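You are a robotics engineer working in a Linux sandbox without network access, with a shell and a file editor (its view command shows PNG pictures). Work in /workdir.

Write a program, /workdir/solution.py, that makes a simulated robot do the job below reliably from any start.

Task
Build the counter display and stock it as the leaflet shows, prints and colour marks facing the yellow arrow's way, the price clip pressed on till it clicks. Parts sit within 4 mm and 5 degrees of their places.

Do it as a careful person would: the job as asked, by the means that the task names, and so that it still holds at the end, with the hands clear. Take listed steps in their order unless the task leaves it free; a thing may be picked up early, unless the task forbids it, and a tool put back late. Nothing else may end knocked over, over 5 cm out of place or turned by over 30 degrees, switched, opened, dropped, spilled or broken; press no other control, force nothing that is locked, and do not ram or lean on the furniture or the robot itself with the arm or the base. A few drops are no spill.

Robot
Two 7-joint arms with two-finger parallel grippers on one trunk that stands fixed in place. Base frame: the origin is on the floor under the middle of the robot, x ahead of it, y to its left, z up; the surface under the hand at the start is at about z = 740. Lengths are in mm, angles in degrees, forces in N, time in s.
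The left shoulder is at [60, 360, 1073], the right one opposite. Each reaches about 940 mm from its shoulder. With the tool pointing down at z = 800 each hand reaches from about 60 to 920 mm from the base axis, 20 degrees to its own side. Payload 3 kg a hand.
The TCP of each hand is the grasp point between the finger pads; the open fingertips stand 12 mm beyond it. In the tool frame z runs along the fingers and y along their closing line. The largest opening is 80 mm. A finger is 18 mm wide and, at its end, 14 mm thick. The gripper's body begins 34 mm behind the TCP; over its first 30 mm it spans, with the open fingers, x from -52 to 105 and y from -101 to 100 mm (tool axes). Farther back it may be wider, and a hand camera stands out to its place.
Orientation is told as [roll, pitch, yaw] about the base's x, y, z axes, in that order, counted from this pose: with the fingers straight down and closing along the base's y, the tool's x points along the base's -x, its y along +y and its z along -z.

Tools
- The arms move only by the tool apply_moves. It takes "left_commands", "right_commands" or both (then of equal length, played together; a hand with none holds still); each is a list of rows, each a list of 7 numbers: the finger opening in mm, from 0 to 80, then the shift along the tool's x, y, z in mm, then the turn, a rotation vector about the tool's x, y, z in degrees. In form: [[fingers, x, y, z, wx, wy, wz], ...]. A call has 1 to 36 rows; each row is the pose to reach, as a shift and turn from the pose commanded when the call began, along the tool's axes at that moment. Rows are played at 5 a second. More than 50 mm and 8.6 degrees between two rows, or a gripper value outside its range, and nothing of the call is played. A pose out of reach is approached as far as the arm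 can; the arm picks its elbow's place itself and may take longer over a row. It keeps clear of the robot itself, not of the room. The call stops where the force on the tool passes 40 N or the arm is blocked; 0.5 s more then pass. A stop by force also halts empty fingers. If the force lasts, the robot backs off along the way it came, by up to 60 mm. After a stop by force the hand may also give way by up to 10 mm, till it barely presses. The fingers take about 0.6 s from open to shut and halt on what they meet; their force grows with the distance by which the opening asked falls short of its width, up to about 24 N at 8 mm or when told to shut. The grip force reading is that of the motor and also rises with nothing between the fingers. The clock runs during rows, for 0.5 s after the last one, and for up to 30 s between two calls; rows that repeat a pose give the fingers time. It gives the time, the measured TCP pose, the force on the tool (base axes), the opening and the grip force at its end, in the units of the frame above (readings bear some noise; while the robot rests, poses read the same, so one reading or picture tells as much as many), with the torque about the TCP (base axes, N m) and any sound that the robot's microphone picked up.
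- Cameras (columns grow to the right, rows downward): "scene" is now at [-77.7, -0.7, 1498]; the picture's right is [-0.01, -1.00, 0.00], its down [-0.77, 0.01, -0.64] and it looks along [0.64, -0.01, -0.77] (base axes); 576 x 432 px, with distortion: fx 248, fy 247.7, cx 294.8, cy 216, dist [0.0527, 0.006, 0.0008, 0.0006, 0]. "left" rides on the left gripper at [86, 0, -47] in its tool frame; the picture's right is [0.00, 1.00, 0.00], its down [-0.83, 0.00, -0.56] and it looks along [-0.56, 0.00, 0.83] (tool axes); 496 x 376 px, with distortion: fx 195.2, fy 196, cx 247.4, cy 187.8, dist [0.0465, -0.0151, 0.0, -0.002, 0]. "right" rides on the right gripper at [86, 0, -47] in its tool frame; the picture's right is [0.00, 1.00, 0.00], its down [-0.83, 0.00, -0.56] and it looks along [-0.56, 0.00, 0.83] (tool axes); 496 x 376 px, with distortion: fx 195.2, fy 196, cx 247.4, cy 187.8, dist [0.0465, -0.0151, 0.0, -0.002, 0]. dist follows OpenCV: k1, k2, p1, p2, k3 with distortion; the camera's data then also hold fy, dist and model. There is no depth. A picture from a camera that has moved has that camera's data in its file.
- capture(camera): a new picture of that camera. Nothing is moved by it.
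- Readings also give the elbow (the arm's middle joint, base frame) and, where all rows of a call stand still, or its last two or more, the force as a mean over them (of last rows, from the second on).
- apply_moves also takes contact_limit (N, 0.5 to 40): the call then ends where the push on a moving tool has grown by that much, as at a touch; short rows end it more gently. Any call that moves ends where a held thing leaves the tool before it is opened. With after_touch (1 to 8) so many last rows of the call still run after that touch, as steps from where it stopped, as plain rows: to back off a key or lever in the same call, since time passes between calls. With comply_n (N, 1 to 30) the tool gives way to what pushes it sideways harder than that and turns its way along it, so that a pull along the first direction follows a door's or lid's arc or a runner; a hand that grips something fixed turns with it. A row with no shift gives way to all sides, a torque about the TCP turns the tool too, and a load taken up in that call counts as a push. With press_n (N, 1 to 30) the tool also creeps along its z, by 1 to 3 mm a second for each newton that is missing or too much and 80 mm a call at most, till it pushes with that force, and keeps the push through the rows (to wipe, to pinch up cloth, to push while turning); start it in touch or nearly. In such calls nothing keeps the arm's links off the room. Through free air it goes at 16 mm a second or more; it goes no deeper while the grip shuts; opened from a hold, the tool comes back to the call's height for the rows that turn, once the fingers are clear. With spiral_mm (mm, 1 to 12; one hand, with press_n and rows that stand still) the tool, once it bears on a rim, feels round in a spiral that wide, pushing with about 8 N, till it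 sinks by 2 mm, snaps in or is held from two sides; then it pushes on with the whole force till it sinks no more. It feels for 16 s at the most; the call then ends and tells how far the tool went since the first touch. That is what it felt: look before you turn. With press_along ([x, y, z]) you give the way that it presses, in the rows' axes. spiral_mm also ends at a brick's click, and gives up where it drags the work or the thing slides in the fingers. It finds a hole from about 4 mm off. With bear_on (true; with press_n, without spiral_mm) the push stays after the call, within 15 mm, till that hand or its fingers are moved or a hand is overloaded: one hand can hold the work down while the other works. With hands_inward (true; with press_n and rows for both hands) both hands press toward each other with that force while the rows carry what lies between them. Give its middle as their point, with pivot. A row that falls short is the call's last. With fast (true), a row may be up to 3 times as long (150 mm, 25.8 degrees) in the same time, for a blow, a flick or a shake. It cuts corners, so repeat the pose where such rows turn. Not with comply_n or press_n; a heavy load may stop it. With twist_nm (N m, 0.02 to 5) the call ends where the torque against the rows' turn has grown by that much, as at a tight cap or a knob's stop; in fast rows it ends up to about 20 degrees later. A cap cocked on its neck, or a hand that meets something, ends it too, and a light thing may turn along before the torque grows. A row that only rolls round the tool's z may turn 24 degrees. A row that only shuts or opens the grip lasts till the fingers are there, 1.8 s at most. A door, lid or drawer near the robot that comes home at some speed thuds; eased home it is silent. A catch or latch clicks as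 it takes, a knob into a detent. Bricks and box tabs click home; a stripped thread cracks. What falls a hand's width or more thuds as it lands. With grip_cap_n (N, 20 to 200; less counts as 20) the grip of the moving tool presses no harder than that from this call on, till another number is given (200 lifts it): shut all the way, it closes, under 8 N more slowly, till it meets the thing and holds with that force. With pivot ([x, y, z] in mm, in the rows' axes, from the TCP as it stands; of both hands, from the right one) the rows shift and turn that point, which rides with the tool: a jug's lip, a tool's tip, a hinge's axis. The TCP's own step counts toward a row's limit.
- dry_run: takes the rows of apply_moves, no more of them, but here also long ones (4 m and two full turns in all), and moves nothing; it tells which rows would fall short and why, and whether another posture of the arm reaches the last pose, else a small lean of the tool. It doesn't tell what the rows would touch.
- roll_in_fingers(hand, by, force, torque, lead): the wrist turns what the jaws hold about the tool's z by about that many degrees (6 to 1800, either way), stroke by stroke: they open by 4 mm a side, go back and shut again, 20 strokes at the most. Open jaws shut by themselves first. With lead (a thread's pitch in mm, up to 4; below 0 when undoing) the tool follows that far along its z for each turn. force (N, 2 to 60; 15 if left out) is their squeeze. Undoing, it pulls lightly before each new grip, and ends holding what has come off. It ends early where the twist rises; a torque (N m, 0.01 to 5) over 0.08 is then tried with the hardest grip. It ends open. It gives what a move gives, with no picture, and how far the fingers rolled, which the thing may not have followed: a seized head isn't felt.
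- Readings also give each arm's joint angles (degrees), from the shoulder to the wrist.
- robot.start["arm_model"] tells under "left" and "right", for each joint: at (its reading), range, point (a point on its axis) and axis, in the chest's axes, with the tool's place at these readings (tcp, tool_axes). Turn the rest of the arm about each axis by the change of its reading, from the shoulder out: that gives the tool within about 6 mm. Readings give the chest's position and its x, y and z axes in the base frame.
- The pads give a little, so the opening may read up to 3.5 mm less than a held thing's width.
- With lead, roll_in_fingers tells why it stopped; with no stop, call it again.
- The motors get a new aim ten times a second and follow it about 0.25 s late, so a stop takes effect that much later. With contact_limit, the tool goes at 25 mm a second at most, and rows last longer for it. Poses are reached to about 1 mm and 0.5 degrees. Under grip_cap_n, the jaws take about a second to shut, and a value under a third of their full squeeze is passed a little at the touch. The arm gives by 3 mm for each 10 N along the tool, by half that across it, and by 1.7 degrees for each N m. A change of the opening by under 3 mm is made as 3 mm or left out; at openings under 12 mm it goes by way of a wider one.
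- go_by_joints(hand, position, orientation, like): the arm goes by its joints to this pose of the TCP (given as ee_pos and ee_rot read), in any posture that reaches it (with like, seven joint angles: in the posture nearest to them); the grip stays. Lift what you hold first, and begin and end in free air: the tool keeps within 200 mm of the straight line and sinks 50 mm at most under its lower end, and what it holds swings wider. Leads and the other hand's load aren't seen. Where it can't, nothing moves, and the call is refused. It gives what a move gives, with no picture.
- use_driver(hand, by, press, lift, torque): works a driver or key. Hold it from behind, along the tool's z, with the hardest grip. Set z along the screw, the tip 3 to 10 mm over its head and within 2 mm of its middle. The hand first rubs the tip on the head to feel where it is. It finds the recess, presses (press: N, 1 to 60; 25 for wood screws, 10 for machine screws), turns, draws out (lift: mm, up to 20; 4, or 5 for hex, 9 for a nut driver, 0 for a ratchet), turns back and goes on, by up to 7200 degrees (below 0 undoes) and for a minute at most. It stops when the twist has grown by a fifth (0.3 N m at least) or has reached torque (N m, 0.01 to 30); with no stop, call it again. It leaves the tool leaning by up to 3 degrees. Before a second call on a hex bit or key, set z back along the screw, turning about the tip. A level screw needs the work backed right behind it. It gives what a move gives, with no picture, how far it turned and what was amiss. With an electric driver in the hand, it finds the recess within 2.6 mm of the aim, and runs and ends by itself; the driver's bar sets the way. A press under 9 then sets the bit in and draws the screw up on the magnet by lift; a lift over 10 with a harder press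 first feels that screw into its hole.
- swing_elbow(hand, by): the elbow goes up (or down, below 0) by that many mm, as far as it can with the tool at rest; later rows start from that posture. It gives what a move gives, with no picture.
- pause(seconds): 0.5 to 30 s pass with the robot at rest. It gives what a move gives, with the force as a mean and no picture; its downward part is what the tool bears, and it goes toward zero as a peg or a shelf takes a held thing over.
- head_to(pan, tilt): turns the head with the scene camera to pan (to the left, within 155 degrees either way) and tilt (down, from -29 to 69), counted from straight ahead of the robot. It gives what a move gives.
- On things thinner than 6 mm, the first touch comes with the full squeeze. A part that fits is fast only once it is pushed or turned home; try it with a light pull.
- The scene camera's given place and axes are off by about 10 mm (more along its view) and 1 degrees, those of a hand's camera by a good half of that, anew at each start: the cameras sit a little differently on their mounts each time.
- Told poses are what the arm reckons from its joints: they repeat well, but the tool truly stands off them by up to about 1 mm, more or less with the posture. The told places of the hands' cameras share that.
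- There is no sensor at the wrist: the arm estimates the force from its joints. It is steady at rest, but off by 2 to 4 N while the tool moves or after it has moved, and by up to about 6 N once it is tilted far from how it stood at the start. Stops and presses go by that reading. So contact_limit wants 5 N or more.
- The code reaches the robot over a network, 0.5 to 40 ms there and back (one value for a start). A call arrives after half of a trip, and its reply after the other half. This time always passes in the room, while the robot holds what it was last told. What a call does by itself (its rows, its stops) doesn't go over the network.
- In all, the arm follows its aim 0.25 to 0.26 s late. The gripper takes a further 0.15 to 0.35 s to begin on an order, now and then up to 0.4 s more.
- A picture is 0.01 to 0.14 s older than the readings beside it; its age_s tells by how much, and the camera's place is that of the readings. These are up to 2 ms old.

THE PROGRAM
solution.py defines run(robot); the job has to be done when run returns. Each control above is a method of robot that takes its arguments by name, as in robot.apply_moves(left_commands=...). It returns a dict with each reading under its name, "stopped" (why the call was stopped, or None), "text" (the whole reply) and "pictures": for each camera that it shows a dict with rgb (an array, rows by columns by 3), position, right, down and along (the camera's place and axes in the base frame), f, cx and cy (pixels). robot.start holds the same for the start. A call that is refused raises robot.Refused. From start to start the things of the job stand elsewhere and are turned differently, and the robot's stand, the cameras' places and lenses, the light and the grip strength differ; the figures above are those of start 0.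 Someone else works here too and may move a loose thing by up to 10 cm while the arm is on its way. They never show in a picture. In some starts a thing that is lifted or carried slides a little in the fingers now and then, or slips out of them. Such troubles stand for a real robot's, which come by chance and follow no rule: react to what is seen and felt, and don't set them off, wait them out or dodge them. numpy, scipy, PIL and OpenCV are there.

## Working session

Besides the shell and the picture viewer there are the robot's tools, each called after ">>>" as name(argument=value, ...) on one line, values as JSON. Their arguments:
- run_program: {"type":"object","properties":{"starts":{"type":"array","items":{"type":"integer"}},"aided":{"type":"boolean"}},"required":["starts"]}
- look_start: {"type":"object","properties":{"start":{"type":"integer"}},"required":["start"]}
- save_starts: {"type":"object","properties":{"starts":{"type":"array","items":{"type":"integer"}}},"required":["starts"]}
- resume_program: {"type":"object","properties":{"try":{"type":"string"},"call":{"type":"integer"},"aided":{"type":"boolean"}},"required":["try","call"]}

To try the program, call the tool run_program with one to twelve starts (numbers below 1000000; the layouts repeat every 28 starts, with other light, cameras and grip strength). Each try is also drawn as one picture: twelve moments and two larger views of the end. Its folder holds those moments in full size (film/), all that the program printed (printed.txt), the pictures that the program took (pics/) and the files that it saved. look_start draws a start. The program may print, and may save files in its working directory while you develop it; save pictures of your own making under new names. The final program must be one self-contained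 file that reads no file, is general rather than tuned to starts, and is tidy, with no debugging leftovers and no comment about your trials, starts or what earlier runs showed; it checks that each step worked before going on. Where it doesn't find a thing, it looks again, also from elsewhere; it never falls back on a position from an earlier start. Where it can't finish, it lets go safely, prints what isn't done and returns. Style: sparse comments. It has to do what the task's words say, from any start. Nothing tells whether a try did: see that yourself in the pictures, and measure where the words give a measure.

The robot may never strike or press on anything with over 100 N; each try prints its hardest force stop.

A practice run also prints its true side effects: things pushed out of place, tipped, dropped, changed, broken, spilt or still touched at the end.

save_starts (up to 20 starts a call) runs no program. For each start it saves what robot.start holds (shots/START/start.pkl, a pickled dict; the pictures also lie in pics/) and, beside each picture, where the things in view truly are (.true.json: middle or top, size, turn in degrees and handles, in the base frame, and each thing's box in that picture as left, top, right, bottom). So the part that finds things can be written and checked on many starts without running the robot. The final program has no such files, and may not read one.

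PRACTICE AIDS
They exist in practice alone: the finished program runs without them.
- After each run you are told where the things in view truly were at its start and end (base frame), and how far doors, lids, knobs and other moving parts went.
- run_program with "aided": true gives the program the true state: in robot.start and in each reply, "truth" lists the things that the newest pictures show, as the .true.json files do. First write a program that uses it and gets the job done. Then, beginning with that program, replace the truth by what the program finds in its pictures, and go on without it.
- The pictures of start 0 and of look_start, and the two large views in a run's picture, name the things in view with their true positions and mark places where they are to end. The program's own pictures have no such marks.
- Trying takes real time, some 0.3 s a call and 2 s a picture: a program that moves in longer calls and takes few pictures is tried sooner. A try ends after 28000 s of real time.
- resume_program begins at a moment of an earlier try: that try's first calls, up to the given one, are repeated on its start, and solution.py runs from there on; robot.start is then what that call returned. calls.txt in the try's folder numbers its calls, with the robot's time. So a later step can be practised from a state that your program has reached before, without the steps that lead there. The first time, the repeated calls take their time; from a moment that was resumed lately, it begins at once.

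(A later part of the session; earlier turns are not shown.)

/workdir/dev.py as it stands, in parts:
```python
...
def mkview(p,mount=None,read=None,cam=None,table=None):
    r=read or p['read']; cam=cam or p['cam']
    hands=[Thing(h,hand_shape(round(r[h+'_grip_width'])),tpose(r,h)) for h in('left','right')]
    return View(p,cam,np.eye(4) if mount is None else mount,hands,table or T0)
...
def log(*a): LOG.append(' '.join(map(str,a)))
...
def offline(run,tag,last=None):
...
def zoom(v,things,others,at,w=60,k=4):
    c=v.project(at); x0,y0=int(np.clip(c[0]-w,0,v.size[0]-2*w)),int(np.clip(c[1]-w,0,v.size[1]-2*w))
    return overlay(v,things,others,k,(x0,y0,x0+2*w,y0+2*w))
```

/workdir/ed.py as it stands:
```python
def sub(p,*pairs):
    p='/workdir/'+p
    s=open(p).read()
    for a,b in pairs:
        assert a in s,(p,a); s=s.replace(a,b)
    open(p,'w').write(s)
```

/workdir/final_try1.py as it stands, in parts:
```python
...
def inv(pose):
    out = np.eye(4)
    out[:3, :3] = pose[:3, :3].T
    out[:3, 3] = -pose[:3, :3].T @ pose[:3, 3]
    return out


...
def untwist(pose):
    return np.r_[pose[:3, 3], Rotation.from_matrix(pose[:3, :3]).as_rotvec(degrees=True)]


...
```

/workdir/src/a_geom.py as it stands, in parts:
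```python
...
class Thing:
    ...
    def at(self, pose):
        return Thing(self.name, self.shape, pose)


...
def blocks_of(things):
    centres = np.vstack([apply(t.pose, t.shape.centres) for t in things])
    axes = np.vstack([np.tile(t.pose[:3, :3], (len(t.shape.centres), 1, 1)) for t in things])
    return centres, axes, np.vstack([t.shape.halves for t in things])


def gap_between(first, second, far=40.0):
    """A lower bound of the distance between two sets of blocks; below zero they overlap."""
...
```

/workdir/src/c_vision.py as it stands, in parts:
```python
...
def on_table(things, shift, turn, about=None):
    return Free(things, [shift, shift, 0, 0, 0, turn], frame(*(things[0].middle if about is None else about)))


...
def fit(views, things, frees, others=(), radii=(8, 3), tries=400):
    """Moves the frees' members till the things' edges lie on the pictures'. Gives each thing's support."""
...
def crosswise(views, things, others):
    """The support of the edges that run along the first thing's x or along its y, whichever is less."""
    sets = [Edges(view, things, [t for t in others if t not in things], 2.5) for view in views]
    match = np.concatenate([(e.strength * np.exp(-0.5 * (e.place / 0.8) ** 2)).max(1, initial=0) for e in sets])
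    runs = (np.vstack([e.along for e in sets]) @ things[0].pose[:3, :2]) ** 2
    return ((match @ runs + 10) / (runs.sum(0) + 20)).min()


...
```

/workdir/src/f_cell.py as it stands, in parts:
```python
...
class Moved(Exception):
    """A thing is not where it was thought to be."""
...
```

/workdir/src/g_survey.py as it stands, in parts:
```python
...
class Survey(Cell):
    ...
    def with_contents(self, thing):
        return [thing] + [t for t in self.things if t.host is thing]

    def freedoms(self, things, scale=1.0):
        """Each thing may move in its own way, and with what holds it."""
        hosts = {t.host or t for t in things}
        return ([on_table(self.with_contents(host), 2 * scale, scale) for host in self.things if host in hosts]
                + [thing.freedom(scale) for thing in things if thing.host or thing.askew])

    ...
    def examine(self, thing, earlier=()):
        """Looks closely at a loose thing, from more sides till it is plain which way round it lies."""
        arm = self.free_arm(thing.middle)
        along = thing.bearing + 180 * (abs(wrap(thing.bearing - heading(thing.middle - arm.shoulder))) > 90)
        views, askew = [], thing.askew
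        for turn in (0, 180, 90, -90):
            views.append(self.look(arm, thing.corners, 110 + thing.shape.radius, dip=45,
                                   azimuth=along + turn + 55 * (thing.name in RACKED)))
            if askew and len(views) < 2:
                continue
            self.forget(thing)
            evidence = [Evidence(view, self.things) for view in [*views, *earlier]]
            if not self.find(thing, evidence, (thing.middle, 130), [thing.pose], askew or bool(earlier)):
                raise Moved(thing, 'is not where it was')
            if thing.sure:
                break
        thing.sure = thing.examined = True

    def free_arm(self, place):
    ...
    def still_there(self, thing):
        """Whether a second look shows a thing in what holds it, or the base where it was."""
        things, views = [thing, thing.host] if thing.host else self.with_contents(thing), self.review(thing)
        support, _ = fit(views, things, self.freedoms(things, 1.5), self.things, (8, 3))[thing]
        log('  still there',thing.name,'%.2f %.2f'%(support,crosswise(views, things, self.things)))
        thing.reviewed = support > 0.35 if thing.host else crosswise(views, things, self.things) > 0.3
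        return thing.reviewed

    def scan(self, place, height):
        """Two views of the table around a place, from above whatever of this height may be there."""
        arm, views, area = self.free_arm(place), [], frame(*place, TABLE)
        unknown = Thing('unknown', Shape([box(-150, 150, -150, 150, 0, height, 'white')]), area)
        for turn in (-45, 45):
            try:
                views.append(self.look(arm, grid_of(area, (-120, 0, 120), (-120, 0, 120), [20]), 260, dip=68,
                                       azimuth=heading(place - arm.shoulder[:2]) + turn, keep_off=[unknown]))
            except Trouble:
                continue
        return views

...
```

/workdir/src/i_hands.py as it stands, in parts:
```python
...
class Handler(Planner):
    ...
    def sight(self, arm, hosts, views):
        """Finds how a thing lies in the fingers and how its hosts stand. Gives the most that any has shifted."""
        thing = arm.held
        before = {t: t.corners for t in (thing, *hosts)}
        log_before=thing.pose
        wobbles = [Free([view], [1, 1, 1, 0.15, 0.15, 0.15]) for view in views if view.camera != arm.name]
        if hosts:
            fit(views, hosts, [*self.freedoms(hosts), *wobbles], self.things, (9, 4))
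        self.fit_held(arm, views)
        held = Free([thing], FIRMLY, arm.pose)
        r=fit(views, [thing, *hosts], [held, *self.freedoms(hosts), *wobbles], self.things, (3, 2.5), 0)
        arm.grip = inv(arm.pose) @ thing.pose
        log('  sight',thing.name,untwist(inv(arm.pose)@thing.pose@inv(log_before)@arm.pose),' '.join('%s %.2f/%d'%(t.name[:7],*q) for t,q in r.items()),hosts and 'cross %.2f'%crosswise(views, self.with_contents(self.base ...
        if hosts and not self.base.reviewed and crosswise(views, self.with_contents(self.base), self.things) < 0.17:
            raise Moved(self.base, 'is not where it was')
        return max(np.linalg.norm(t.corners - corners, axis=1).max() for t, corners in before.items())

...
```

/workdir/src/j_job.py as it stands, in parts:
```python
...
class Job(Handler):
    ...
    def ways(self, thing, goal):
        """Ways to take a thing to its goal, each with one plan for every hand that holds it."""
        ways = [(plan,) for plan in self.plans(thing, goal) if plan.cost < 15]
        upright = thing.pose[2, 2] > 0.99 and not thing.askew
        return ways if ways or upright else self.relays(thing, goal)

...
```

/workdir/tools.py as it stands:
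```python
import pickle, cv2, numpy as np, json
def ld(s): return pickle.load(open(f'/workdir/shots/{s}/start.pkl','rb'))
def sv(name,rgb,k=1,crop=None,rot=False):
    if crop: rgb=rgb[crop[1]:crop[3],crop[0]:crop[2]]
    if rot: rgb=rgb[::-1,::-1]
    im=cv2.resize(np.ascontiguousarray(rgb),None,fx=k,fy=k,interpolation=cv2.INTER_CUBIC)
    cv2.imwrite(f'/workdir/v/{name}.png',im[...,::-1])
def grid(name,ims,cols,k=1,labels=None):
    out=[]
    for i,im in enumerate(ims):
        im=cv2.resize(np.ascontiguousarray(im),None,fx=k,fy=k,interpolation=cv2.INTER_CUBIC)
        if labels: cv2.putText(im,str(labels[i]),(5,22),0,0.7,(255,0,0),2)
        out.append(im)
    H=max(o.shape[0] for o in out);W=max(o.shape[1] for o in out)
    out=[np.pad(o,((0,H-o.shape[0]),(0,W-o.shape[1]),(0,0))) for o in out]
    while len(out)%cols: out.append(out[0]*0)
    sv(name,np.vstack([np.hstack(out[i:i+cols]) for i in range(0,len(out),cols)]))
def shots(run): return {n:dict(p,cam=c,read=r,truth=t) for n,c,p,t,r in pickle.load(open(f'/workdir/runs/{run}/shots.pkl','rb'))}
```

>>> run_program(starts=[87,66,101,102])

```text
start 87: the program ran to its end; ended at 1197 s after 749 calls; force stops 0; side effects: none; picture: runs/039_start87/film.png
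truly, at the start (base frame, mm): display base middle [432.0, 21.0, 758.0], turned -90.0 degrees; stepped wing middle [416.0, 392.0, 849.0], turned -83.0 degrees; stepped wing middle [420.0, 358.0, 849.0], turned -83.0 degrees; back brace middle [427.0, 288.0, 777.0], turned 7.0 degrees; header card middle [423.0, 323.0, 799.0], turned 7.0 degrees; round topper middle [354.0, 224.0, 785.0], turned 7.0 degrees; lip balm tier middle [512.0, -260.0, 762.0], turned -90.0 degrees; lip balm carton middle [318.0, -260.0, 785.0], turned -90.0 degrees; lip balm carton middle [318.0, -148.0, 785.0], turned -90.0 degrees; lip balm carton middle [364.0, -460.0, 751.0], turned 173.0 degrees; serum tier middle [578.0, -260.0, 762.0], turned -90.0 degrees; serum bottle middle [318.0, -316.0, 788.0], turned -90.0 degrees; serum bottle middle [376.0, -293.0, 788.0], turned -90.0 degrees; serum bottle middle [318.0, -204.0, 788.0], turned -90.0 degrees; cream tier middle [446.0, -260.0, 762.0], turned -90.0 degrees; cream carton middle [289.0, -433.0, 782.0], turned 84.0 degrees
truly, at the end (base frame, mm): display base middle [436.0, 21.0, 758.0], turned -89.0 degrees; stepped wing middle [451.0, -90.0, 844.0], turned -89.0 degrees; stepped wing middle [448.0, 133.0, 844.0], turned -89.0 degrees; back brace middle [532.0, 23.0, 812.0], turned -89.0 degrees; header card middle [512.0, 22.0, 942.0], turned -89.0 degrees; round topper middle [514.0, -53.0, 990.0], turned -88.0 degrees; lip balm tier middle [381.0, 21.0, 793.0], turned -89.0 degrees; lip balm carton middle [380.0, 87.0, 822.0], turned -89.0 degrees; lip balm carton middle [381.0, 21.0, 822.0], turned -89.0 degrees; lip balm carton middle [383.0, -45.0, 822.0], turned -89.0 degrees; serum tier middle [430.0, 21.0,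 829.0], turned -89.0 degrees; serum bottle middle [429.0, 87.0, 861.0], turned -148.0 degrees; serum bottle middle [430.0, 21.0, 861.0], turned 98.0 degrees; serum bottle middle [432.0, -45.0, 861.0], turned 177.0 degrees; cream tier middle [479.0, 22.0, 865.0], turned -89.0 degrees; cream carton middle [479.0, 88.0, 900.0], turned -89.0 degrees
Looking again, as the base is not where it was.
Looking again, as the base is not where it was.
Looking again, as the base is not where it was.

start 66: the program ran to its end; ended at 789 s after 354 calls; force stops 1, the hardest at 40 N; side effects: none; picture: runs/039_start66/film.png
truly, at the start (base frame, mm): display base middle [400.0, 140.0, 758.0], turned -90.0 degrees; stepped wing middle [354.0, 520.0, 849.0], turned -80.0 degrees; stepped wing middle [360.0, 484.0, 849.0], turned -80.0 degrees; back brace middle [372.0, 415.0, 777.0], turned 10.0 degrees; header card middle [366.0, 450.0, 799.0], turned 10.0 degrees; round topper middle [302.0, 347.0, 785.0], turned 10.0 degrees; lip balm tier middle [469.0, -149.0, 762.0], turned -90.0 degrees; lip balm carton middle [275.0, -149.0, 785.0], turned -90.0 degrees; lip balm carton middle [275.0, -37.0, 785.0], turned -90.0 degrees; lip balm carton middle [234.0, -314.0, 776.0], turned -45.0 degrees; serum tier middle [535.0, -149.0, 762.0], turned -90.0 degrees; serum bottle middle [275.0, -205.0, 788.0], turned -90.0 degrees; serum bottle middle [333.0, -182.0, 788.0], turned -90.0 degrees; serum bottle middle [275.0, -93.0, 788.0], turned -90.0 degrees; cream tier middle [397.0, -122.0, 762.0], turned 94.0 degrees; cream carton middle [381.0, -334.0, 782.0], turned 160.0 degrees
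truly, at the end (base frame, mm): display base middle [400.0, 144.0, 758.0], turned -90.0 degrees; stepped wing middle [354.0, 520.0, 849.0], turned -80.0 degrees; stepped wing middle [360.0, 484.0, 849.0], turned -80.0 degrees; back brace middle [372.0, 415.0, 777.0], turned 10.0 degrees; header card middle [366.0, 450.0, 799.0], turned 10.0 degrees; round topper middle [302.0, 347.0, 785.0], turned 10.0 degrees; lip balm tier middle [492.0, -599.0, 753.0], turned -90.0 degrees; lip balm carton middle [275.0, -149.0, 785.0], turned -90.0 degrees; lip balm carton middle [650.0, 360.0, 776.0], turned -90.0 degrees; lip balm carton middle [234.0, -314.0, 776.0], turned -45.0 degrees; serum tier middle [535.0, -149.0, 762.0], turned -90.0 degrees; serum bottle middle [275.0, -205.0, 788.0], turned -90.0 degrees; serum bottle middle [333.0, -182.0, 788.0], turned -90.0 degrees; serum bottle middle [770.0, 82.0, 779.0], turned -120.0 degrees; cream tier middle [651.0, 161.0, 753.0], turned 94.0 degrees; cream carton middle [381.0, -334.0, 782.0], turned 160.0 degrees
Looking again, as the clip has left the fingers.
Looking again, as the clip could not be reached by the fingers.
Looking again, as the clip could not be reached by the fingers.
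Looking again, as the clip could not be reached by the fingers.
Trying again, as there is no way to take the clip.
Looking again, as the clip could not be reached by the fingers.
Looking again, as the clip could not be reached by the fingers.
Looking again, as the clip is not where it was.

start 101: the program ran to its end; ended at 1257 s after 772 calls; force stops 0; side effects: none; picture: runs/039_start101/film.png
truly, at the start (base frame, mm): display base middle [513.0, 35.0, 758.0], turned -88.0 degrees; stepped wing middle [474.0, 385.0, 849.0], turned -85.0 degrees; stepped wing middle [477.0, 350.0, 849.0], turned -85.0 degrees; back brace middle [482.0, 280.0, 777.0], turned 5.0 degrees; header card middle [480.0, 315.0, 799.0], turned 5.0 degrees; round topper middle [407.0, 218.0, 785.0], turned 5.0 degrees; lip balm tier middle [562.0, -249.0, 762.0], turned -89.0 degrees; lip balm carton middle [368.0, -252.0, 785.0], turned -89.0 degrees; lip balm carton middle [366.0, -140.0, 785.0], turned -89.0 degrees; lip balm carton middle [354.0, -428.0, 776.0], turned 91.0 degrees; serum tier middle [628.0, -247.0, 762.0], turned -89.0 degrees; serum bottle middle [369.0, -308.0, 788.0], turned -89.0 degrees; serum bottle middle [427.0, -284.0, 788.0], turned -89.0 degrees; serum bottle middle [367.0, -196.0, 788.0], turned -89.0 degrees; cream tier middle [496.0, -250.0, 762.0], turned -89.0 degrees; cream carton middle [426.0, -431.0, 782.0], turned 9.0 degrees
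truly, at the end (base frame, mm): display base middle [515.0, 34.0, 758.0], turned -88.0 degrees; stepped wing middle [533.0, -76.0, 844.0], turned -88.0 degrees; stepped wing middle [524.0, 146.0, 844.0], turned -88.0 degrees; back brace middle [611.0, 39.0, 812.0], turned -88.0 degrees; header card middle [592.0, 37.0, 942.0], turned -88.0 degrees; round topper middle [594.0, -36.0, 990.0], turned -88.0 degrees; lip balm tier middle [459.0, 33.0, 793.0], turned -88.0 degrees; lip balm carton middle [456.0, 98.0, 822.0], turned -88.0 degrees; lip balm carton middle [458.0, 32.0, 822.0], turned -88.0 degrees; lip balm carton middle [460.0, -34.0, 822.0], turned -88.0 degrees; serum tier middle [509.0, 35.0, 829.0], turned -88.0 degrees; serum bottle middle [507.0, 101.0, 861.0], turned 114.0 degrees; serum bottle middle [509.0, 35.0, 861.0], turned 102.0 degrees; serum bottle middle [511.0, -32.0, 861.0], turned 91.0 degrees; cream tier middle [558.0, 36.0, 865.0], turned -88.0 degrees; cream carton middle [555.0, 103.0, 900.0], turned -87.0 degrees
Looking again, as the base is not where it was.
Looking again, as the clip has left the fingers.
Looking again, as the base is not where it was.
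Looking again, as the base is not where it was.

start 102: the program ran to its end; ended at 1430 s after 860 calls; force stops 0; side effects: none; picture: runs/039_start102/film.png
truly, at the start (base frame, mm): display base middle [463.0, -4.0, 758.0], turned -2.0 degrees; stepped wing middle [453.0, 360.0, 849.0], turned -93.0 degrees; stepped wing middle [451.0, 325.0, 849.0], turned -93.0 degrees; back brace middle [446.0, 255.0, 777.0], turned -3.0 degrees; header card middle [448.0, 290.0, 799.0], turned -3.0 degrees; round topper middle [363.0, 205.0, 785.0], turned -3.0 degrees; lip balm tier middle [532.0, -310.0, 762.0], turned -90.0 degrees; lip balm carton middle [338.0, -310.0, 785.0], turned -90.0 degrees; lip balm carton middle [338.0, -198.0, 785.0], turned -90.0 degrees; lip balm carton middle [277.0, -285.0, 776.0], turned -30.0 degrees; serum tier middle [598.0, -310.0, 762.0], turned -90.0 degrees; serum bottle middle [338.0, -366.0, 788.0], turned -90.0 degrees; serum bottle middle [396.0, -343.0, 788.0], turned -90.0 degrees; serum bottle middle [338.0, -254.0, 788.0], turned -90.0 degrees; cream tier middle [466.0, -310.0, 762.0], turned -90.0 degrees; cream carton middle [395.0, -531.0, 753.0], turned -180.0 degrees
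truly, at the end (base frame, mm): display base middle [463.0, -4.0, 758.0], turned -3.0 degrees; stepped wing middle [575.0, 2.0, 844.0], turned -3.0 degrees; stepped wing middle [353.0, 14.0, 844.0], turned -3.0 degrees; back brace middle [468.0, 90.0, 812.0], turned -3.0 degrees; header card middle [467.0, 71.0, 942.0], turned -3.0 degrees; round topper middle [544.0, 67.0, 990.0], turned -3.0 degrees; lip balm tier middle [460.0, -62.0, 793.0], turned -3.0 degrees; lip balm carton middle [394.0, -59.0, 822.0], turned -3.0 degrees; lip balm carton middle [461.0, -61.0, 822.0], turned -3.0 degrees; lip balm carton middle [526.0, -64.0, 822.0], turned -3.0 degrees; serum tier middle [463.0, -12.0, 829.0], turned -3.0 degrees; serum bottle middle [397.0, -8.0, 861.0], turned -172.0 degrees; serum bottle middle [463.0, -12.0, 861.0], turned -162.0 degrees; serum bottle middle [529.0, -16.0, 861.0], turned -163.0 degrees; cream tier middle [466.0, 37.0, 865.0], turned -3.0 degrees; cream carton middle [401.0, 41.0, 900.0], turned -4.0 degrees
Looking again, as the base is not where it was.
Looking again, as the base is not where it was.
Looking again, as the yellow cream has left the fingers.
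Looking again, as the green lip balm is not where it was.
```

```bash
cd /workdir && python an.py 039 | cut -c1-460; grep -v "^#.*\(dry\|capture\)\|search\|turns" runs/039_start66/log.txt | sed -n '/== step 0/,$p' | cut -c1-170 | head -120
```

```text
##### 039_start101
  0 clip @52 | slid -2 0 1 -0 4 1 0.82; NOTE true base (513.5 34.8 740.0 | -88.1 0.0 0.0); MOVED the base is not where it was; still there base 0.31 0.15; found base 25717 0.57 0.57 (513.7 35.2 740.0 | -88.1 0.0 0.0); #142 heard: thud; MOVED the clip has left the fingers
  1 near wing @201 | NOTE true base (515.1 35.1 740.0 | -88.1 0.0 0.0); MOVED the base is not where it was; still there base 0.03 0.04; found base 30849 0.58 0.59 (515.1 34.8 740.0 | -88.1 0.0 0.0)
  2 far wing @251 | NOTE true base (514.8 34.3 740.0 | -88.1 0.0 0.0); MOVED the base is not where it was; still there base 0.35 0.15; found base 13607 0.52 0.46 (515.1 33.8 740.0 | -88.1 0.0 0.0)
  6 cream tier @400 | set down cream tier left 0.3
  8 green cream @471 | NOTE true base (516.3 34.7 740.0 | -87.9 0.0 0.0)
  50 inspect @759 | DONE t1257; sits 0 0 6 1 0 0; sits 0 3 0 0 0 0; sits 0 3 0 0 0 0; NOTE inspect ['clip']
##### 039_start102
  0 clip @50 | NOTE true base (462.2 -4.4 740.0 | -2.4 0.0 0.0); MOVED the base is not where it was; still there base 0.23 0.05; found base 23236 0.55 0.52 (462.4 -4.2 740.0 | -2.4 0.0 0.0); sits 3 0 1 0 0 0
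  1 near wing @156 | rechk -0 -0 0 -0 0 0 0.34; NOTE true base (458.8 -3.5 740.0 | -2.9 0.0 0.0); MOVED the base is not where it was; still there base 0.02 0.03; found base 26423 0.58 0.52 (461.4 -3.8 740.0 | -2.7 0.0 0.0); slid -1 0 3 0 1 -0 0.60
  2 far wing @212 | NOTE true base (461.6 -2.9 740.0 | -2.9 0.0 0.0)
  3 brace @245 | left 16.6
  5 serum tier @310 | slid -0 0 6 -1 0 0 0.79
  6 cream tier @339 | set down cream tier left 0.4; slid 0 0 3 1 -4 0 0.78
  8 green cream @417 | NOTE true base (461.9 -2.5 740.0 | -3.2 0.0 0.0); slid -2 0 13 0 0 0 0.61
  9 yellow cream @450 | #463 heard: thud; MOVED the yellow cream has left the fingers
  14 green lip balm @661 | rechk 2 1 0 0 0 -0 0.16; MOVED the green lip balm is not where it was
  15 yellow lip balm @739 | set down yellow lip balm left 0.1
  50 inspect @845 | DONE t1430; NOTE inspect []
##### 039_start66
  0 clip @48 | FAIL Trouble('the clip does not get to its place') install:2565 < run:2657 t789; slid -5 -0 0 -0 4 0 0.56; NOTE true base (397.3 139.3 740.0 | -89.9 0.0 0.0); #91 heard: thud; MOVED the clip has left the fingers; MOVED the clip could not be reached by the fingers; rechk -3 0 0 0 1 -0 0.29; #139 stopped in row 1 (right hand): the force on the tool passed its limit ; MOVED the clip could not be reached by the fingers; 
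##### 039_start87
  0 clip @52 | NOTE true base (431.7 20.4 740.0 | -89.6 0.0 0.0); MOVED the base is not where it was; still there base 0.31 0.19; found base 26360 0.64 0.55 (432.0 20.6 740.0 | -89.5 0.0 0.0)
  1 near wing @138 | NOTE true base (434.2 23.0 740.0 | -89.4 0.0 0.0); slid 1 0 -4 -0 -0 0 0.66; MOVED the base is not where it was; still there base 0.09 0.09; found base 31993 0.58 0.57 (433.9 21.3 740.0 | -89.5 0.0 0.0); slid -0 0 3 0 0 0 0.69
  2 far wing @194 | NOTE true base (434.5 22.1 740.0 | -89.2 0.0 0.0); MOVED the base is not where it was; still there base 0.29 0.20; found base 11747 0.51 0.43 (435.7 21.3 740.0 | -88.9 0.0 0.0)
  5 serum tier @314 | left 29.6
  6 cream tier @355 | set down cream tier left 0.5
  8 green cream @427 | NOTE true base (436.7 21.3 740.0 | -89.3 0.0 0.0)
  16 header @671 | rechk 0 -0 0 -1 -0 1 0.30
  50 inspect @736 | DONE t1197; sits 0 1 4 1 0 0; NOTE inspect []
== step 0 clip call 48
  plan clip right 10.7 (0.0 18.9 -13.6 | 90.0 78.0 -0.0) of 23
#50 apply r t93 n2 [356.1, -249.7, 987.6] [74.9, 23.9, -0.1] w 24.1 F [-1.4, -3.1, -1.5]  
#52 apply r t97 n15 [289.9, 283.9, 813.8] [94.9, -12.0, 0.1] w 24.1 F [0.4, -1.8, 1.3]  
  recheck clip 0.82 [-0.   0.   0.8 -0.  -0.3 -0. ]
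#54 apply r t98 n1 [290.6, 282.9, 791.5] [94.9, -12.0, 0.1] w 24.1 F [-0.4, -1.4, 1.4]  
#55 apply r t101 n15 [290.9, 284.0, 764.8] [94.9, -11.9, 0.1] w 24.1 F [0.0, -1.7, 3.3] {'contact_limit': 5} stopped in row 11 (right hand): the force on the tool changed
#56 apply r t102 n2 [291.0, 284.1, 764.7] [94.9, -12.0, 0.1] w 24.0 F [0.2, -1.4, 5.0]  
#57 apply r t110 n36 [434.4, 296.3, 764.8] [94.9, -11.9, 0.1] w 24.0 F [-0.6, -2.1, 4.9] {'contact_limit': 25} 
#58 apply r t111 n5 [450.0, 297.3, 764.7] [94.9, -12.0, 0.1] w 24.0 F [-1.4, -2.8, 4.0] {'contact_limit': 25} 
#59 apply r t113 n6 [450.1, 297.3, 813.9] [94.9, -12.0, 0.1] w 24.1 F [-2.3, -1.3, -0.7]  
#61 apply r t118 n22 [427.6, -569.9, 1140.0] [0.1, -0.3, 0.1] w 24.1 F [-1.5, -1.2, 1.1]  
#63 apply l t121 n12 [462.6, 295.1, 835.1] [-0.1, 12.1, 0.0] w 80.1 F [2.1, 0.0, -0.4]  
  found clip 2208 0.39 0.88 (422.9 286.5 745.4 | 5.4 0.0 90.0) 
  plan clip left 5.2 (46.0 12.7 -7.2 | 165.0 0.0 90.0) of 14
#66 apply l t124 n2 [462.6, 295.3, 835.3] [-0.1, 12.1, 0.0] w 22.6 F [2.0, 0.0, -0.3]  
#68 apply l t129 n22 [467.2, 297.6, 811.7] [-147.8, -10.7, -0.2] w 22.6 F [1.8, -0.1, -0.6]  
#69 apply l t131 n6 [469.1, 298.8, 807.7] [-174.4, -15.2, 0.1] w 22.6 F [1.2, 1.1, 0.6]  
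  recheck clip 0.75 [ 0.8  0.   0.5  0.  -0.1 -0. ]
#71 apply l t132 n1 [469.5, 298.0, 785.6] [-174.4, -15.3, 0.1] w 22.6 F [-0.3, -0.2, 0.0]  
#72 apply l t135 n15 [469.1, 298.0, 757.7] [-174.8, -14.8, 0.0] w 22.6 F [1.6, -0.3, 1.2] {'contact_limit': 5} stopped in row 13 (left hand): the force on the tool change
#73 apply l t136 n2 [469.3, 297.2, 758.8] [-174.6, -15.1, 0.1] w 22.6 F [2.0, -0.7, 1.1]  
#74 apply l t138 n2 [469.4, 297.2, 758.8] [-174.6, -15.1, 0.1] w 14.3 F [2.0, -0.7, 1.1]  
#75 apply l t139 n4 [469.2, 297.4, 771.8] [-174.6, -15.1, 0.1] w 14.3 F [1.6, 0.8, -1.8] {'contact_limit': 20} 
#77 apply l t144 n20 [618.5, 30.0, 1014.4] [-170.1, -10.5, 45.7] w 14.1 F [1.3, 0.8, 0.3]  
#78 apply r t145 n2 [427.8, -569.4, 1140.0] [0.2, -0.3, 0.0] w 27.0 F [0.0, -2.5, 0.0]  
#80 apply r t149 n15 [577.4, -27.4, 1035.9] [10.0, -10.7, 46.2] w 27.0 F [0.4, -0.7, 2.7]  
  held still 0.42 0.16 0.28 slid 0.69 0.33 0.53 [-5.2  0.1  0.2 -0.4  4.4  0. ]
  sight clip [-5.3 -0.   0.1 -0.5  4.2  0.2] clip 0.56/159 []
  taker sees [-0.3 -0.4  0.9 -0.1  0.  -0.1] (np.float64(0.635857034337676), 103)
#83 apply r t150 n1 [576.6, -19.6, 1024.7] [12.8, -13.6, 45.8] w 27.0 F [0.4, -0.4, 0.8]  
#84 apply r t152 n8 [576.4, -1.3, 1007.1] [12.8, -13.7, 45.8] w 27.0 F [1.9, -0.2, 0.6] {'contact_limit': 6} 
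#85 apply r t154 n2 [576.7, -1.8, 1006.8] [12.6, -13.6, 45.9] w 10.4 F [2.5, -1.5, 0.8]  
#86 apply l t155 n2 [618.8, 29.6, 1014.5] [-170.1, -10.4, 45.8] w 22.1 F [1.5, -0.1, 0.7]  
#87 apply l t156 n5 [618.7, 65.8, 1048.0] [-170.2, -10.4, 45.8] w 22.3 F [0.8, -0.6, -1.4]  
NOTE true base (397.3 139.3 740.0 | -89.9 0.0 0.0)
#89 apply r t164 n36 [364.7, -83.8, 979.7] [-24.1, -6.2, 0.0] w 10.4 F [-0.7, -3.9, 1.4]  
#90 apply r t169 n19 [311.9, 26.0, 953.5] [123.2, -10.5, -0.3] w 10.4 F [1.0, -0.8, -1.1]  
#91 apply r t174 n26 [257.8, 135.8, 923.0] [-89.8, -14.9, 0.0] w 0.0 F [-0.4, -0.4, 0.7]  stopped in row 22 (right hand): the held thing left the tool; the commanded pose
#92 pause r t175 n0 [257.7, 135.8, 923.0] [-89.9, -14.9, 0.0] w 0.0 F [-0.6, -0.2, 0.7] {'seconds': 0.5} 
  MOVED the clip has left the fingers
#93 apply l t177 n2 [618.6, 65.9, 1048.1] [-170.1, -10.5, 45.8] w 80.1 F [1.1, 1.4, 1.2]  
#95 apply r t181 n19 [347.9, -236.8, 1037.8] [127.6, -7.1, 0.1] w 0.0 F [-1.6, -1.4, 1.0]  
#96 apply r t186 n18 [429.4, -570.3, 1140.0] [-0.1, -0.3, 0.0] w 0.0 F [-0.8, -2.5, -2.0]  
#98 apply l t191 n25 [236.7, 172.6, 985.2] [-60.0, 12.1, 0.1] w 80.1 F [1.6, -2.2, 0.5]  
#101 apply l t194 n10 [263.4, 133.7, 989.3] [-15.0, 24.1, 0.1] w 80.1 F [0.5, 1.1, 0.4]  
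  tumbled clip [(1025, 0.58), (693, 0.45), (636, 0.53), (484, 0.4)]
  found clip 1026 0.63 0.58 (282.8 142.5 749.9 | -88.6 0.7 -70.9) askew
#104 apply l t202 n13 [271.5, 130.6, 837.8] [-90.0, 12.0, 0.3] w 80.1 F [0.6, -1.2, 1.4]  
#107 apply l t207 n24 [304.5, 109.6, 826.0] [134.9, -26.2, 0.0] w 80.1 F [1.1, -1.1, 0.1]  
  tumbled clip [(1015, 0.39), (683, 0.33), (0, 0.09), (0, 0.16)]
  found clip 1016 0.25 0.39 (283.4 142.9 746.5 | -88.9 -1.3 -82.2) askew
#110 apply l t220 n21 [386.3, 412.3, 1032.0] [-77.0, -8.9, -0.2] w 80.1 F [0.5, -3.1, -1.1]  
#111 apply l t223 n12 [430.1, 569.5, 1139.3] [0.2, 0.0, -0.1] w 80.1 F [0.1, -2.0, -0.5]  
#112 go_by l t226 n0 [430.1, 569.9, 1140.2] [-0.1, 0.1, 0.1] w 80.1 F [-0.4, -0.6, -0.4] {'hand': 'left'} 
  plan clip left 9.7 (-47.9 -13.8 -11.5 | 163.7 0.0 -90.0) of 16
#114 apply l t227 n2 [429.9, 570.0, 1140.2] [-0.1, 0.0, 0.1] w 33.7 F [-0.4, -0.5, -0.4]  
#116 apply l t231 n16 [264.7, 94.0, 809.4] [-86.5, 14.9, 8.3] w 33.7 F [0.4, -1.2, -0.3]  
  recheck clip 0.54 [1.8 0.8 1.  0.6 0.5 3.8]
#118 apply l t232 n1 [265.5, 97.2, 788.9] [-87.7, 11.1, 7.2] w 33.7 F [-0.7, -1.3, 0.3]  
#119 apply l t233 n15 [266.5, 97.7, 787.1] [-87.5, 11.1, 7.1] w 33.7 F [0.2, -2.6, 0.8] {'contact_limit': 8} stopped in row 2 (left hand): the force on the tool changed b
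#120 apply l t234 n2 [262.2, 97.3, 810.7] [-88.3, 11.1, 7.6] w 33.7 F [0.4, -2.0, -1.2]  
  MOVED the clip could not be reached by the fingers
#121 apply l t236 n2 [262.2, 97.3, 810.7] [-88.3, 11.1, 7.6] w 79.7 F [0.3, -2.0, -1.2]  
#123 apply l t238 n7 [274.6, 130.1, 938.0] [-75.0, 24.2, -0.2] w 79.7 F [0.7, -1.6, -0.9]  
#126 apply l t241 n10 [284.6, 140.9, 938.3] [-15.0, 24.2, -0.2] w 79.7 F [0.3, -1.1, -0.7]  
  tumbled clip [(936, 0.51), (796, 0.49), (571, 0.46), (428, 0.42)]
  found clip 895 0.59 0.49 (281.2 142.8 748.3 | -88.8 -0.0 -90.0) 
#129 apply l t248 n12 [272.8, 131.0, 839.0] [-75.1, 12.0, 0.0] w 79.7 F [0.2, -1.7, 1.0]  
  tumbled clip [(2246, 0.55), (2239, 0.55), (1254, 0.45), (1040, 0.43)]
  found clip 1930 0.57 0.50 (281.5 143.4 748.3 | -88.8 0.0 -90.0) 
#132 apply l t257 n14 [430.3, 569.9, 1141.1] [-0.3, 0.2, 0.0] w 79.7 F [-0.2, -1.2, -1.3]  
  plan clip right 7.0 (-46.0 -9.7 -11.5 | 0.0 0.0 90.0) of 14
#134 apply r t258 n2 [429.7, -570.0, 1140.0] [0.0, -0.3, -0.1] w 30.9 F [-0.5, -2.7, -0.1]  
#136 apply r t263 n18 [344.3, -168.6, 963.5] [143.9, 0.0, 0.1] w 30.9 F [0.1, -2.2, -0.6]  
#137 apply r t267 n18 [270.0, 188.9, 806.8] [-88.8, -0.2, 0.2] w 30.9 F [-0.8, -4.4, -1.2]  
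  recheck clip 0.29 [-2.6  0.   0.4  0.   1.  -0. ]
#139 apply r t268 n1 [271.7, 190.3, 788.3] [-89.9, -0.4, 0.2] w 31.1 F [-0.3, -1.7, 0.4]  stopped in row 1 (right hand): the force on the tool passed its limit at 40 N (t
#140 apply r t269 n17 [270.4, 191.9, 788.4] [-89.9, 0.1, 0.4] w 30.9 F [-0.5, -2.9, 0.3] {'contact_limit': 8} stopped in row 3 (right hand): the force on the tool changed
#141 apply r t270 n2 [270.3, 192.1, 808.1] [-89.4, -0.1, -0.5] w 30.9 F [-1.3, -1.7, -1.5]  
  MOVED the clip could not be reached by the fingers
#143 apply r t275 n18 [353.4, -212.3, 983.6] [127.0, -0.2, -0.3] w 30.9 F [-0.4, -2.1, -0.6]  
#144 apply r t279 n17 [428.7, -570.4, 1139.4] [0.1, 0.0, 0.0] w 30.9 F [-0.9, -3.2, 1.6]  
#146 apply l t282 n15 [271.3, 132.4, 938.2] [-75.3, 24.1, 0.0] w 79.7 F [0.6, -0.3, -0.8]  
#149 apply l t285 n10 [282.2, 143.2, 938.2] [-15.3, 24.1, 0.1] w 79.7 F [0.6, -1.2, -0.8]  
  tumbled clip [(1064, 0.55), (1057, 0.55), (437, 0.48), (435, 0.47)]
  found clip 1064 0.58 0.55 (282.7 142.5 746.6 | -88.7 -0.0 -79.5) askew
#152 apply l t292 n11 [272.5, 131.5, 836.5] [-75.3, 12.0, -0.3] w 79.7 F [-0.1, -0.7, 0.1]  
#155 apply l t298 n23 [301.2, 111.0, 824.9] [141.1, -24.7, -0.1] w 79.7 F [0.8, 0.1, -0.4]  
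#156 apply l t299 n3 [302.8, 110.2, 823.7] [135.2, -25.8, -0.3] w 79.7 F [1.0, -0.5, 0.7]  
  tumbled clip [(1145, 0.41), (347, 0.32), (0, 0.08), (0, 0.09)]
  found clip 1146 0.22 0.41 (282.9 143.0 747.6 | -89.0 -1.6 -77.6) askew
#159 apply l t311 n21 [386.6, 412.5, 1031.1] [-77.3, -9.0, 0.0] w 79.7 F [1.1, -1.7, -0.9]  
#160 apply l t314 n12 [429.9, 570.0, 1140.2] [-0.1, 0.2, -0.2] w 79.7 F [1.2, -2.4, -1.4]  
  plan clip right 11.4 (-45.3 -14.2 -11.5 | -1.7 0.0 90.0) of 12
#162 apply r t316 n2 [428.6, -570.2, 1139.5] [0.2, 0.0, 0.0] w 34.0 F [-0.3, -1.8, -1.2]  
#164 apply r t320 n19 [257.6, 97.0, 807.9] [91.5, 0.2, -12.5] w 34.0 F [-1.0, -2.5, -1.4]  
  recheck clip 0.34 [-5.3 -3.9  2.1  0.7 -0.2 -0.3]
#166 apply r t321 n1 [261.4, 92.9, 789.9] [91.4, -0.2, -12.0] w 34.0 F [-1.6, -3.3, -0.1]  
#167 apply r t322 n18 [262.4, 91.9, 782.5] [91.5, -0.1, -12.1] w 34.0 F [-0.7, -5.3, 2.1] {'contact_limit': 5} stopped in row 3 (right hand): the force on the tool change
#168 apply r t324 n2 [262.0, 92.8, 783.7] [91.4, -0.5, -11.4] w 34.0 F [-0.3, -4.0, -0.1]  
#169 apply r t324 n2 [256.7, 92.6, 812.5] [91.5, -0.6, -11.4] w 34.0 F [-2.5, -3.7, 1.7]  
  MOVED the clip could not be reached by the fingers
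#171 apply r t329 n18 [430.3, -569.3, 1141.3] [-0.1, 0.1, -0.2] w 34.0 F [-1.6, -2.8, 0.4]  
#173 apply l t333 n17 [267.3, 132.4, 990.4] [-90.2, 23.9, -0.1] w 79.7 F [-1.0, -1.6, 0.3]  
#176 apply l t337 n12 [281.8, 133.9, 939.2] [-15.3, 24.0, 0.1] w 79.7 F [0.1, -0.2, 0.6]  
  tumbled clip [(1105, 0.6), (1089, 0.55), (635, 0.52), (635, 0.53)]
  found clip 1045 0.65 0.58 (281.3 142.7 748.3 | -89.0 0.0 -90.0) 
#179 apply l t344 n11 [271.4, 130.6, 840.2] [-75.0, 12.0, 0.1] w 79.7 F [0.6, -2.1, 0.3]  
  tumbled clip [(2275, 0.56), (2152, 0.53), (1255, 0.49), (870, 0.5)]
  found clip 2068 0.63 0.51 (281.9 143.7 748.3 | -88.8 0.0 -90.0) 
#182 apply l t354 n23 [301.7, 111.7, 827.8] [140.8, -24.5, 0.3] w 79.7 F [1.1, -1.1, 0.0]  
#183 apply l t355 n3 [302.4, 110.9, 827.9] [135.3, -25.8, -0.1] w 79.7 F [-0.3, -1.1, -0.9]  
  tumbled clip [(887, 0.35), (562, 0.31), (41, 0.04), (28, 0.03)]
  found clip 969 0.38 0.50 (318.4 37.5 748.4 | -179.3 0.0 90.0) 
#186 apply l t376 n21 [385.8, 412.1, 1032.8] [-77.1, -9.2, -0.2] w 79.7 F [1.5, -1.1, -0.4]  
#187 apply l t379 n12 [430.6, 570.2, 1140.1] [0.1, 0.1, 0.1] w 79.7 F [0.3, -1.9, -0.7]  
#188 go_by l t381 n0 [430.4, 570.2, 1140.3] [0.0, -0.2, -0.2] w 79.7 F [1.2, 0.1, -0.1] {'hand': 'left'} 
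  plan cream tier left 21.5 (-33.0 0.0 24.0 | 90.0 0.0 0.0) of 37
#190 apply l t383 n2 [430.4, 570.4, 1140.1] [0.0, -0.2, 0.1] w 36.9 F [0.2, -1.0, -0.2]  
```

```bash
cd /workdir && grep -v "^#.*\(dry\|capture\)\|search\|turns" runs/039_start101/log.txt | sed -n '/== step 0/,/== step 1 /p' | tail -32 | cut -c1-170; grep "inspect" runs/039_start101/log.txt runs/039_start87/log.txt | cut -c1-250; ls runs/039_start101/film
```

```text
#171 apply l t305 n2 [429.8, 570.2, 1140.2] [0.2, 0.2, 0.2] w 26.2 F [-2.0, 2.9, 0.8]  
#173 apply l t309 n15 [579.1, 26.4, 1037.4] [10.3, 10.2, -45.9] w 26.2 F [1.0, 3.2, -0.9]  
  held still 0.38 0.16 0.23 slid 0.79 0.26 0.65 [-1.   0.4  0.9  0.2  2.4 -0.3]
  sight clip [-1.2  0.5  0.8  0.1  2.1 -0.3] clip 0.69/112 []
  taker sees [ 0.5 -0.4  0.1 -0.   0.   0.1] (np.float64(0.6407597182784466), 105)
#176 apply l t310 n1 [579.4, 18.6, 1027.4] [11.7, 11.7, -46.2] w 26.2 F [0.9, 2.1, 1.1]  
#177 apply l t312 n8 [579.2, 0.5, 1009.7] [11.6, 11.7, -46.2] w 26.2 F [0.4, 2.9, 1.8] {'contact_limit': 6} 
#178 apply l t314 n2 [579.3, 0.6, 1009.8] [11.6, 11.8, -46.7] w 10.3 F [0.4, 2.3, 1.4]  
#179 apply r t315 n2 [541.7, -30.2, 1015.9] [10.2, -10.8, 46.0] w 22.1 F [-3.0, 0.8, -1.0]  
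#180 apply r t316 n5 [541.8, -67.0, 1050.0] [10.2, -10.8, 46.0] w 22.1 F [-3.2, 0.4, -3.1]  
#182 apply l t323 n32 [405.9, 30.6, 818.5] [91.9, 15.5, -0.3] w 10.3 F [1.3, 0.9, -0.4]  
#183 apply r t326 n2 [542.0, -66.7, 1050.1] [10.2, -10.8, 46.0] w 79.9 F [-2.9, 1.3, -2.5]  
#185 apply r t332 n31 [567.8, -12.7, 908.5] [165.0, -36.0, -0.1] w 79.9 F [-3.1, 1.6, 0.1]  
  held still 1.33 0.53 0.81 slid 1.28 0.53 0.81 [ 0.9  0.4  0.6 -0.1  0.1 -0.1]
  sight clip [ 0.9  0.4  0.6 -0.1  0.1 -0.1] clip 0.81/181 base 0.56/1596 cross 0.53
#188 apply l t334 n1 [403.0, 32.3, 807.7] [91.9, 15.5, -0.4] w 10.3 F [0.1, 2.5, 1.1]  
#189 apply l t337 n10 [403.4, 32.2, 793.6] [91.9, 15.1, -0.3] w 10.3 F [-0.5, 2.9, 1.5] {'contact_limit': 8} 
#190 apply l t338 n4 [405.8, 32.0, 793.3] [91.8, 15.1, -0.3] w 10.3 F [-2.3, 3.1, 0.8]  
#191 apply l t340 n7 [406.1, 32.1, 779.8] [91.9, 15.2, -0.2] w 10.3 F [-1.2, 2.8, 2.7] {'contact_limit': 8} stopped in row 7 (left hand): the force on the tool changed by
#192 pause r t341 n0 [567.8, -12.8, 908.6] [165.0, -36.0, -0.1] w 79.9 F [0.5, 0.9, 0.1] {'seconds': 0.5} 
  lowered clip left 2.0
#193 apply l t342 n2 [406.3, 32.0, 779.7] [91.8, 15.2, -0.2] w 10.3 F [-1.5, 2.9, 5.8]  
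#194 apply l t343 n2 [406.5, 31.8, 779.5] [91.9, 15.2, -0.3] w 10.3 F [-2.8, 3.5, 11.0]  
#195 apply l t344 n2 [406.6, 31.7, 779.5] [91.8, 15.2, -0.3] w 10.3 F [-4.1, 3.9, 16.1]  
#196 apply l t344 n2 [406.5, 31.8, 778.6] [91.8, 15.3, -0.5] w 10.3 F [-3.8, 3.4, 19.5]   heard: snap
#197 apply l t345 n2 [406.5, 31.9, 778.8] [91.8, 15.3, -0.4] w 10.3 F [-1.2, 2.9, 1.9]  
#198 apply l t347 n2 [406.5, 31.9, 778.7] [91.8, 15.3, -0.4] w 26.2 F [-0.9, 2.6, 1.3]  
#199 apply l t348 n2 [405.9, 31.8, 800.9] [91.8, 15.3, -0.4] w 26.2 F [0.3, 1.1, -1.2] {'contact_limit': 12} 
#200 apply l t349 n3 [406.3, 31.8, 829.1] [91.8, 15.3, -0.4] w 26.2 F [0.4, 1.9, -1.3]  
  placed clip 0.82/103
  sits clip [0.1 0.2 0.9 0.1 0.3 0. ]
== step 1 near wing call 201
runs/039_start101/log.txt:== step 50 inspect call 759
runs/039_start101/log.txt:  inspect base 0.33/312 brace 0.64/14 header 0.60/321 far wing 0.53/106 topper 0.78/87 cream ti 0.59/395 lip balm 0.75/462 serum ti 0.72/439 pink cre 0.76/172 green cr 0.70/159 yellow c 0.61/168 pink ser 0.69/98 green se 0.6
runs/039_start101/log.txt:NOTE inspect ['clip']
runs/039_start87/log.txt:== step 50 inspect call 736
runs/039_start87/log.txt:  inspect base 0.35/316 brace 0.58/35 header 0.73/326 far wing 0.49/85 topper 0.80/87 cream ti 0.66/379 lip balm 0.74/428 serum ti 0.74/414 pink cre 0.69/150 green cr 0.68/157 yellow c 0.61/176 pink ser 0.70/98 green se 0.63/
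runs/039_start87/log.txt:NOTE inspect []
00_0s.png
01_43s.png
02_96s.png
03_139s.png
04_206s.png
05_290s.png
06_412s.png
07_580s.png
08_797s.png
09_940s.png
10_1103s.png
11_1257s.png
```

```bash
cd /workdir && cat > t47.py <<'E'
from dev import *
import sys
ims=[]
for run in sys.argv[1:]:
    J=offline(run,50); fs=sorted(glob.glob(f'runs/{run}/p[0-9]*.pkl'))[-2:]; views=[]
    for f in fs:
        p=pickle.load(open(f,'rb')); views.append(mkview(p,getattr(J,p['cam']).mount,table=J.table))
    parts=J.with_contents(J.base); B=J.base.pose; c0=untwist(inv(B)@J.clip.pose)
    for v in views: ims.append(zoom(v,[J.clip,J.base],J.things,J.clip.middle,60,4))
    r=fit(views,parts,J.freedoms(parts),J.things,(5,3))
    print(run,r[J.clip],r[J.base],c0,untwist(inv(J.base.pose)@J.clip.pose),untwist(inv(B)@J.base.pose))
    for v in views: ims.append(zoom(v,[J.clip,J.base],J.things,J.clip.middle,60,4))
grid('a',ims,4,.8)
E
python t47.py 039_start101 039_start87
```

```text
039_start101 (np.float64(0.6264027279268823), 197) (np.float64(0.3262251082103547), 312) [   3.8  -107.84   46.92   -0.21   -0.43   -0.1 ] [   0.29 -108.66   45.25   -0.75   -0.13   -0.09] [ 0.26  1.83  0.    0.    0.   -0.05]
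039_start87 (np.float64(0.5908661859160348), 191) (np.float64(0.3508027168117105), 316) [   2.52 -109.16   43.52   -1.21   -0.08   -0.03] [   0.44 -109.63   42.47   -0.78    0.06   -0.08] [ 4.06 -0.22  0.    0.    0.   -0.29]
```

View /workdir/v/a.png

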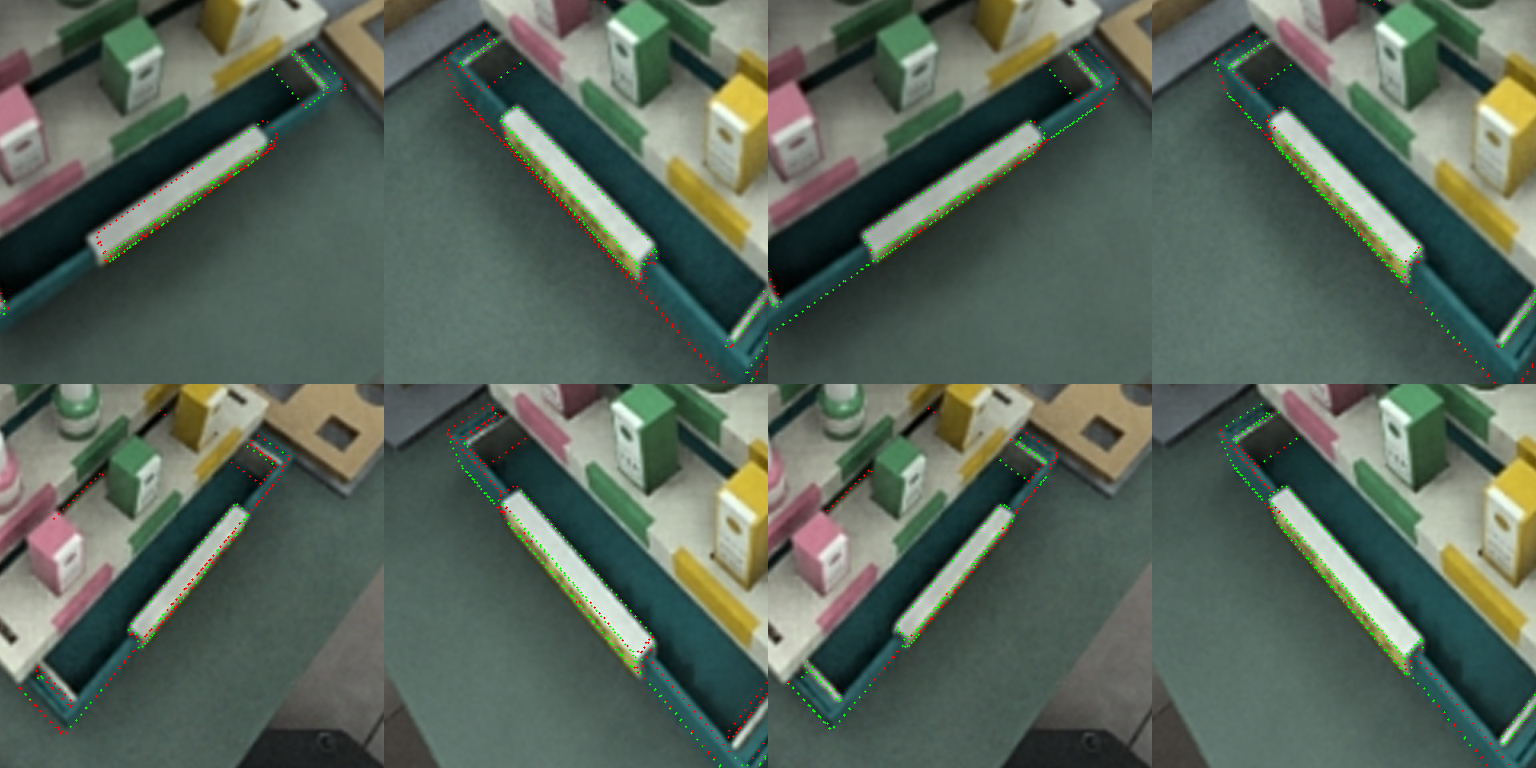

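```bash
cd /workdir && python - <<'E'
from ed import sub
sub('src/g_survey.py',("support, _ = fit(views, things, self.freedoms(things, 1.5), self.things, (8, 3))[thing]\n        log('  still","support, _ = fit(views, things, self.freedoms([thing], 1.5), self.things, (8, 3))[thing]\n        log('  still"),
('''    def scan(self, place, height):''','''    def check_base(self, views):
        """A base that was moved along its walls still fits them, so its edges have to fit both ways."""
        display = [t.at(t.pose) for t in self.with_contents(self.base)]
        others = [t for t in self.things if self.base not in (t, t.host)]
        log('  cross %.2f'%crosswise(views, display, others))
        if not self.base.reviewed and crosswise(views, display, others) < 0.17:
            fit(views, display, [on_table(display, 1, 0.5)], others, (5, 3))
            if crosswise(views, display, others) < 0.2:
                raise Moved(self.base, 'is not where it was')

    def scan(self, place, height):'''))
sub('src/i_hands.py',("""        if hosts and not self.base.reviewed and crosswise(views, self.with_contents(self.base), self.things) < 0.17:
            raise Moved(self.base, 'is not where it was')
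""","""        if hosts:
            self.check_base(views)
"""),
(",hosts and 'cross %.2f'%crosswise(views, self.with_contents(self.base), self.things))",")"),
("""            raise Moved(thing, 'is not where it was')

    def lower""","""            raise Moved(thing, 'is not where it was')
        if not thing.host and gap_between(blocks_of([thing]), blocks_of([self.base]), 120) < 100:
            self.check_base(views)

    def lower"""))
E
grep -n "def at" -A4 src/a_geom.py; python t42.py 0 40 | cut -c1-100 &  python t42.py 1 40 | cut -c1-100; wait
```

```text
74:def at_height(pose, z):
75-    return raised(pose, z - pose[2, 3])
76-
77-
78-def heading(vector):
--
206:    def at(self, pose):
207-        return Thing(self.name, self.shape, pose)
208-
209-
210-def cast(origin, rays, things):
038_start90 2 28 -3 -18 0.6 WRONG 11.2 0.1 1.7s ['g [ 2.62  0.65 -1.19  0.05 -0.18  0.  ] far win 0.
038_start87 0 21 -3 -21 -7.9 WRONG 3.8 0.2 1.5s ['lip [-0.32  0.21 -1.15 -0.41  0.07 -0.06] clip 0.6
038_start97 0 23 -13 -7 3.9 WRONG 3.4 0.9 1.8s ['lip [-0.09  0.58  0.69  0.31  0.79 -0.06] clip 0.65
038_start91 1 22 11 -9 -0.0 WRONG 10.8 0.1 2.1s [' [ 0.82 -0.01  0.39  0.06 -0.11  0.23] near wi 0.6
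{(True, 'ok'): 10, (False, 'ok'): 1, (False, 'moved'): 24, (False, 'WRONG'): 4} 110s
037_start61 0 18 -6 14 -0.0 WRONG 12.8 0.1 1.6s ['lip [ 0.33 -0.09 -0.72  0.07  0.02  0.15] clip 0.7
{(True, 'ok'): 10, (False, 'moved'): 26, (False, 'ok'): 3, (False, 'WRONG'): 1} 115s
```

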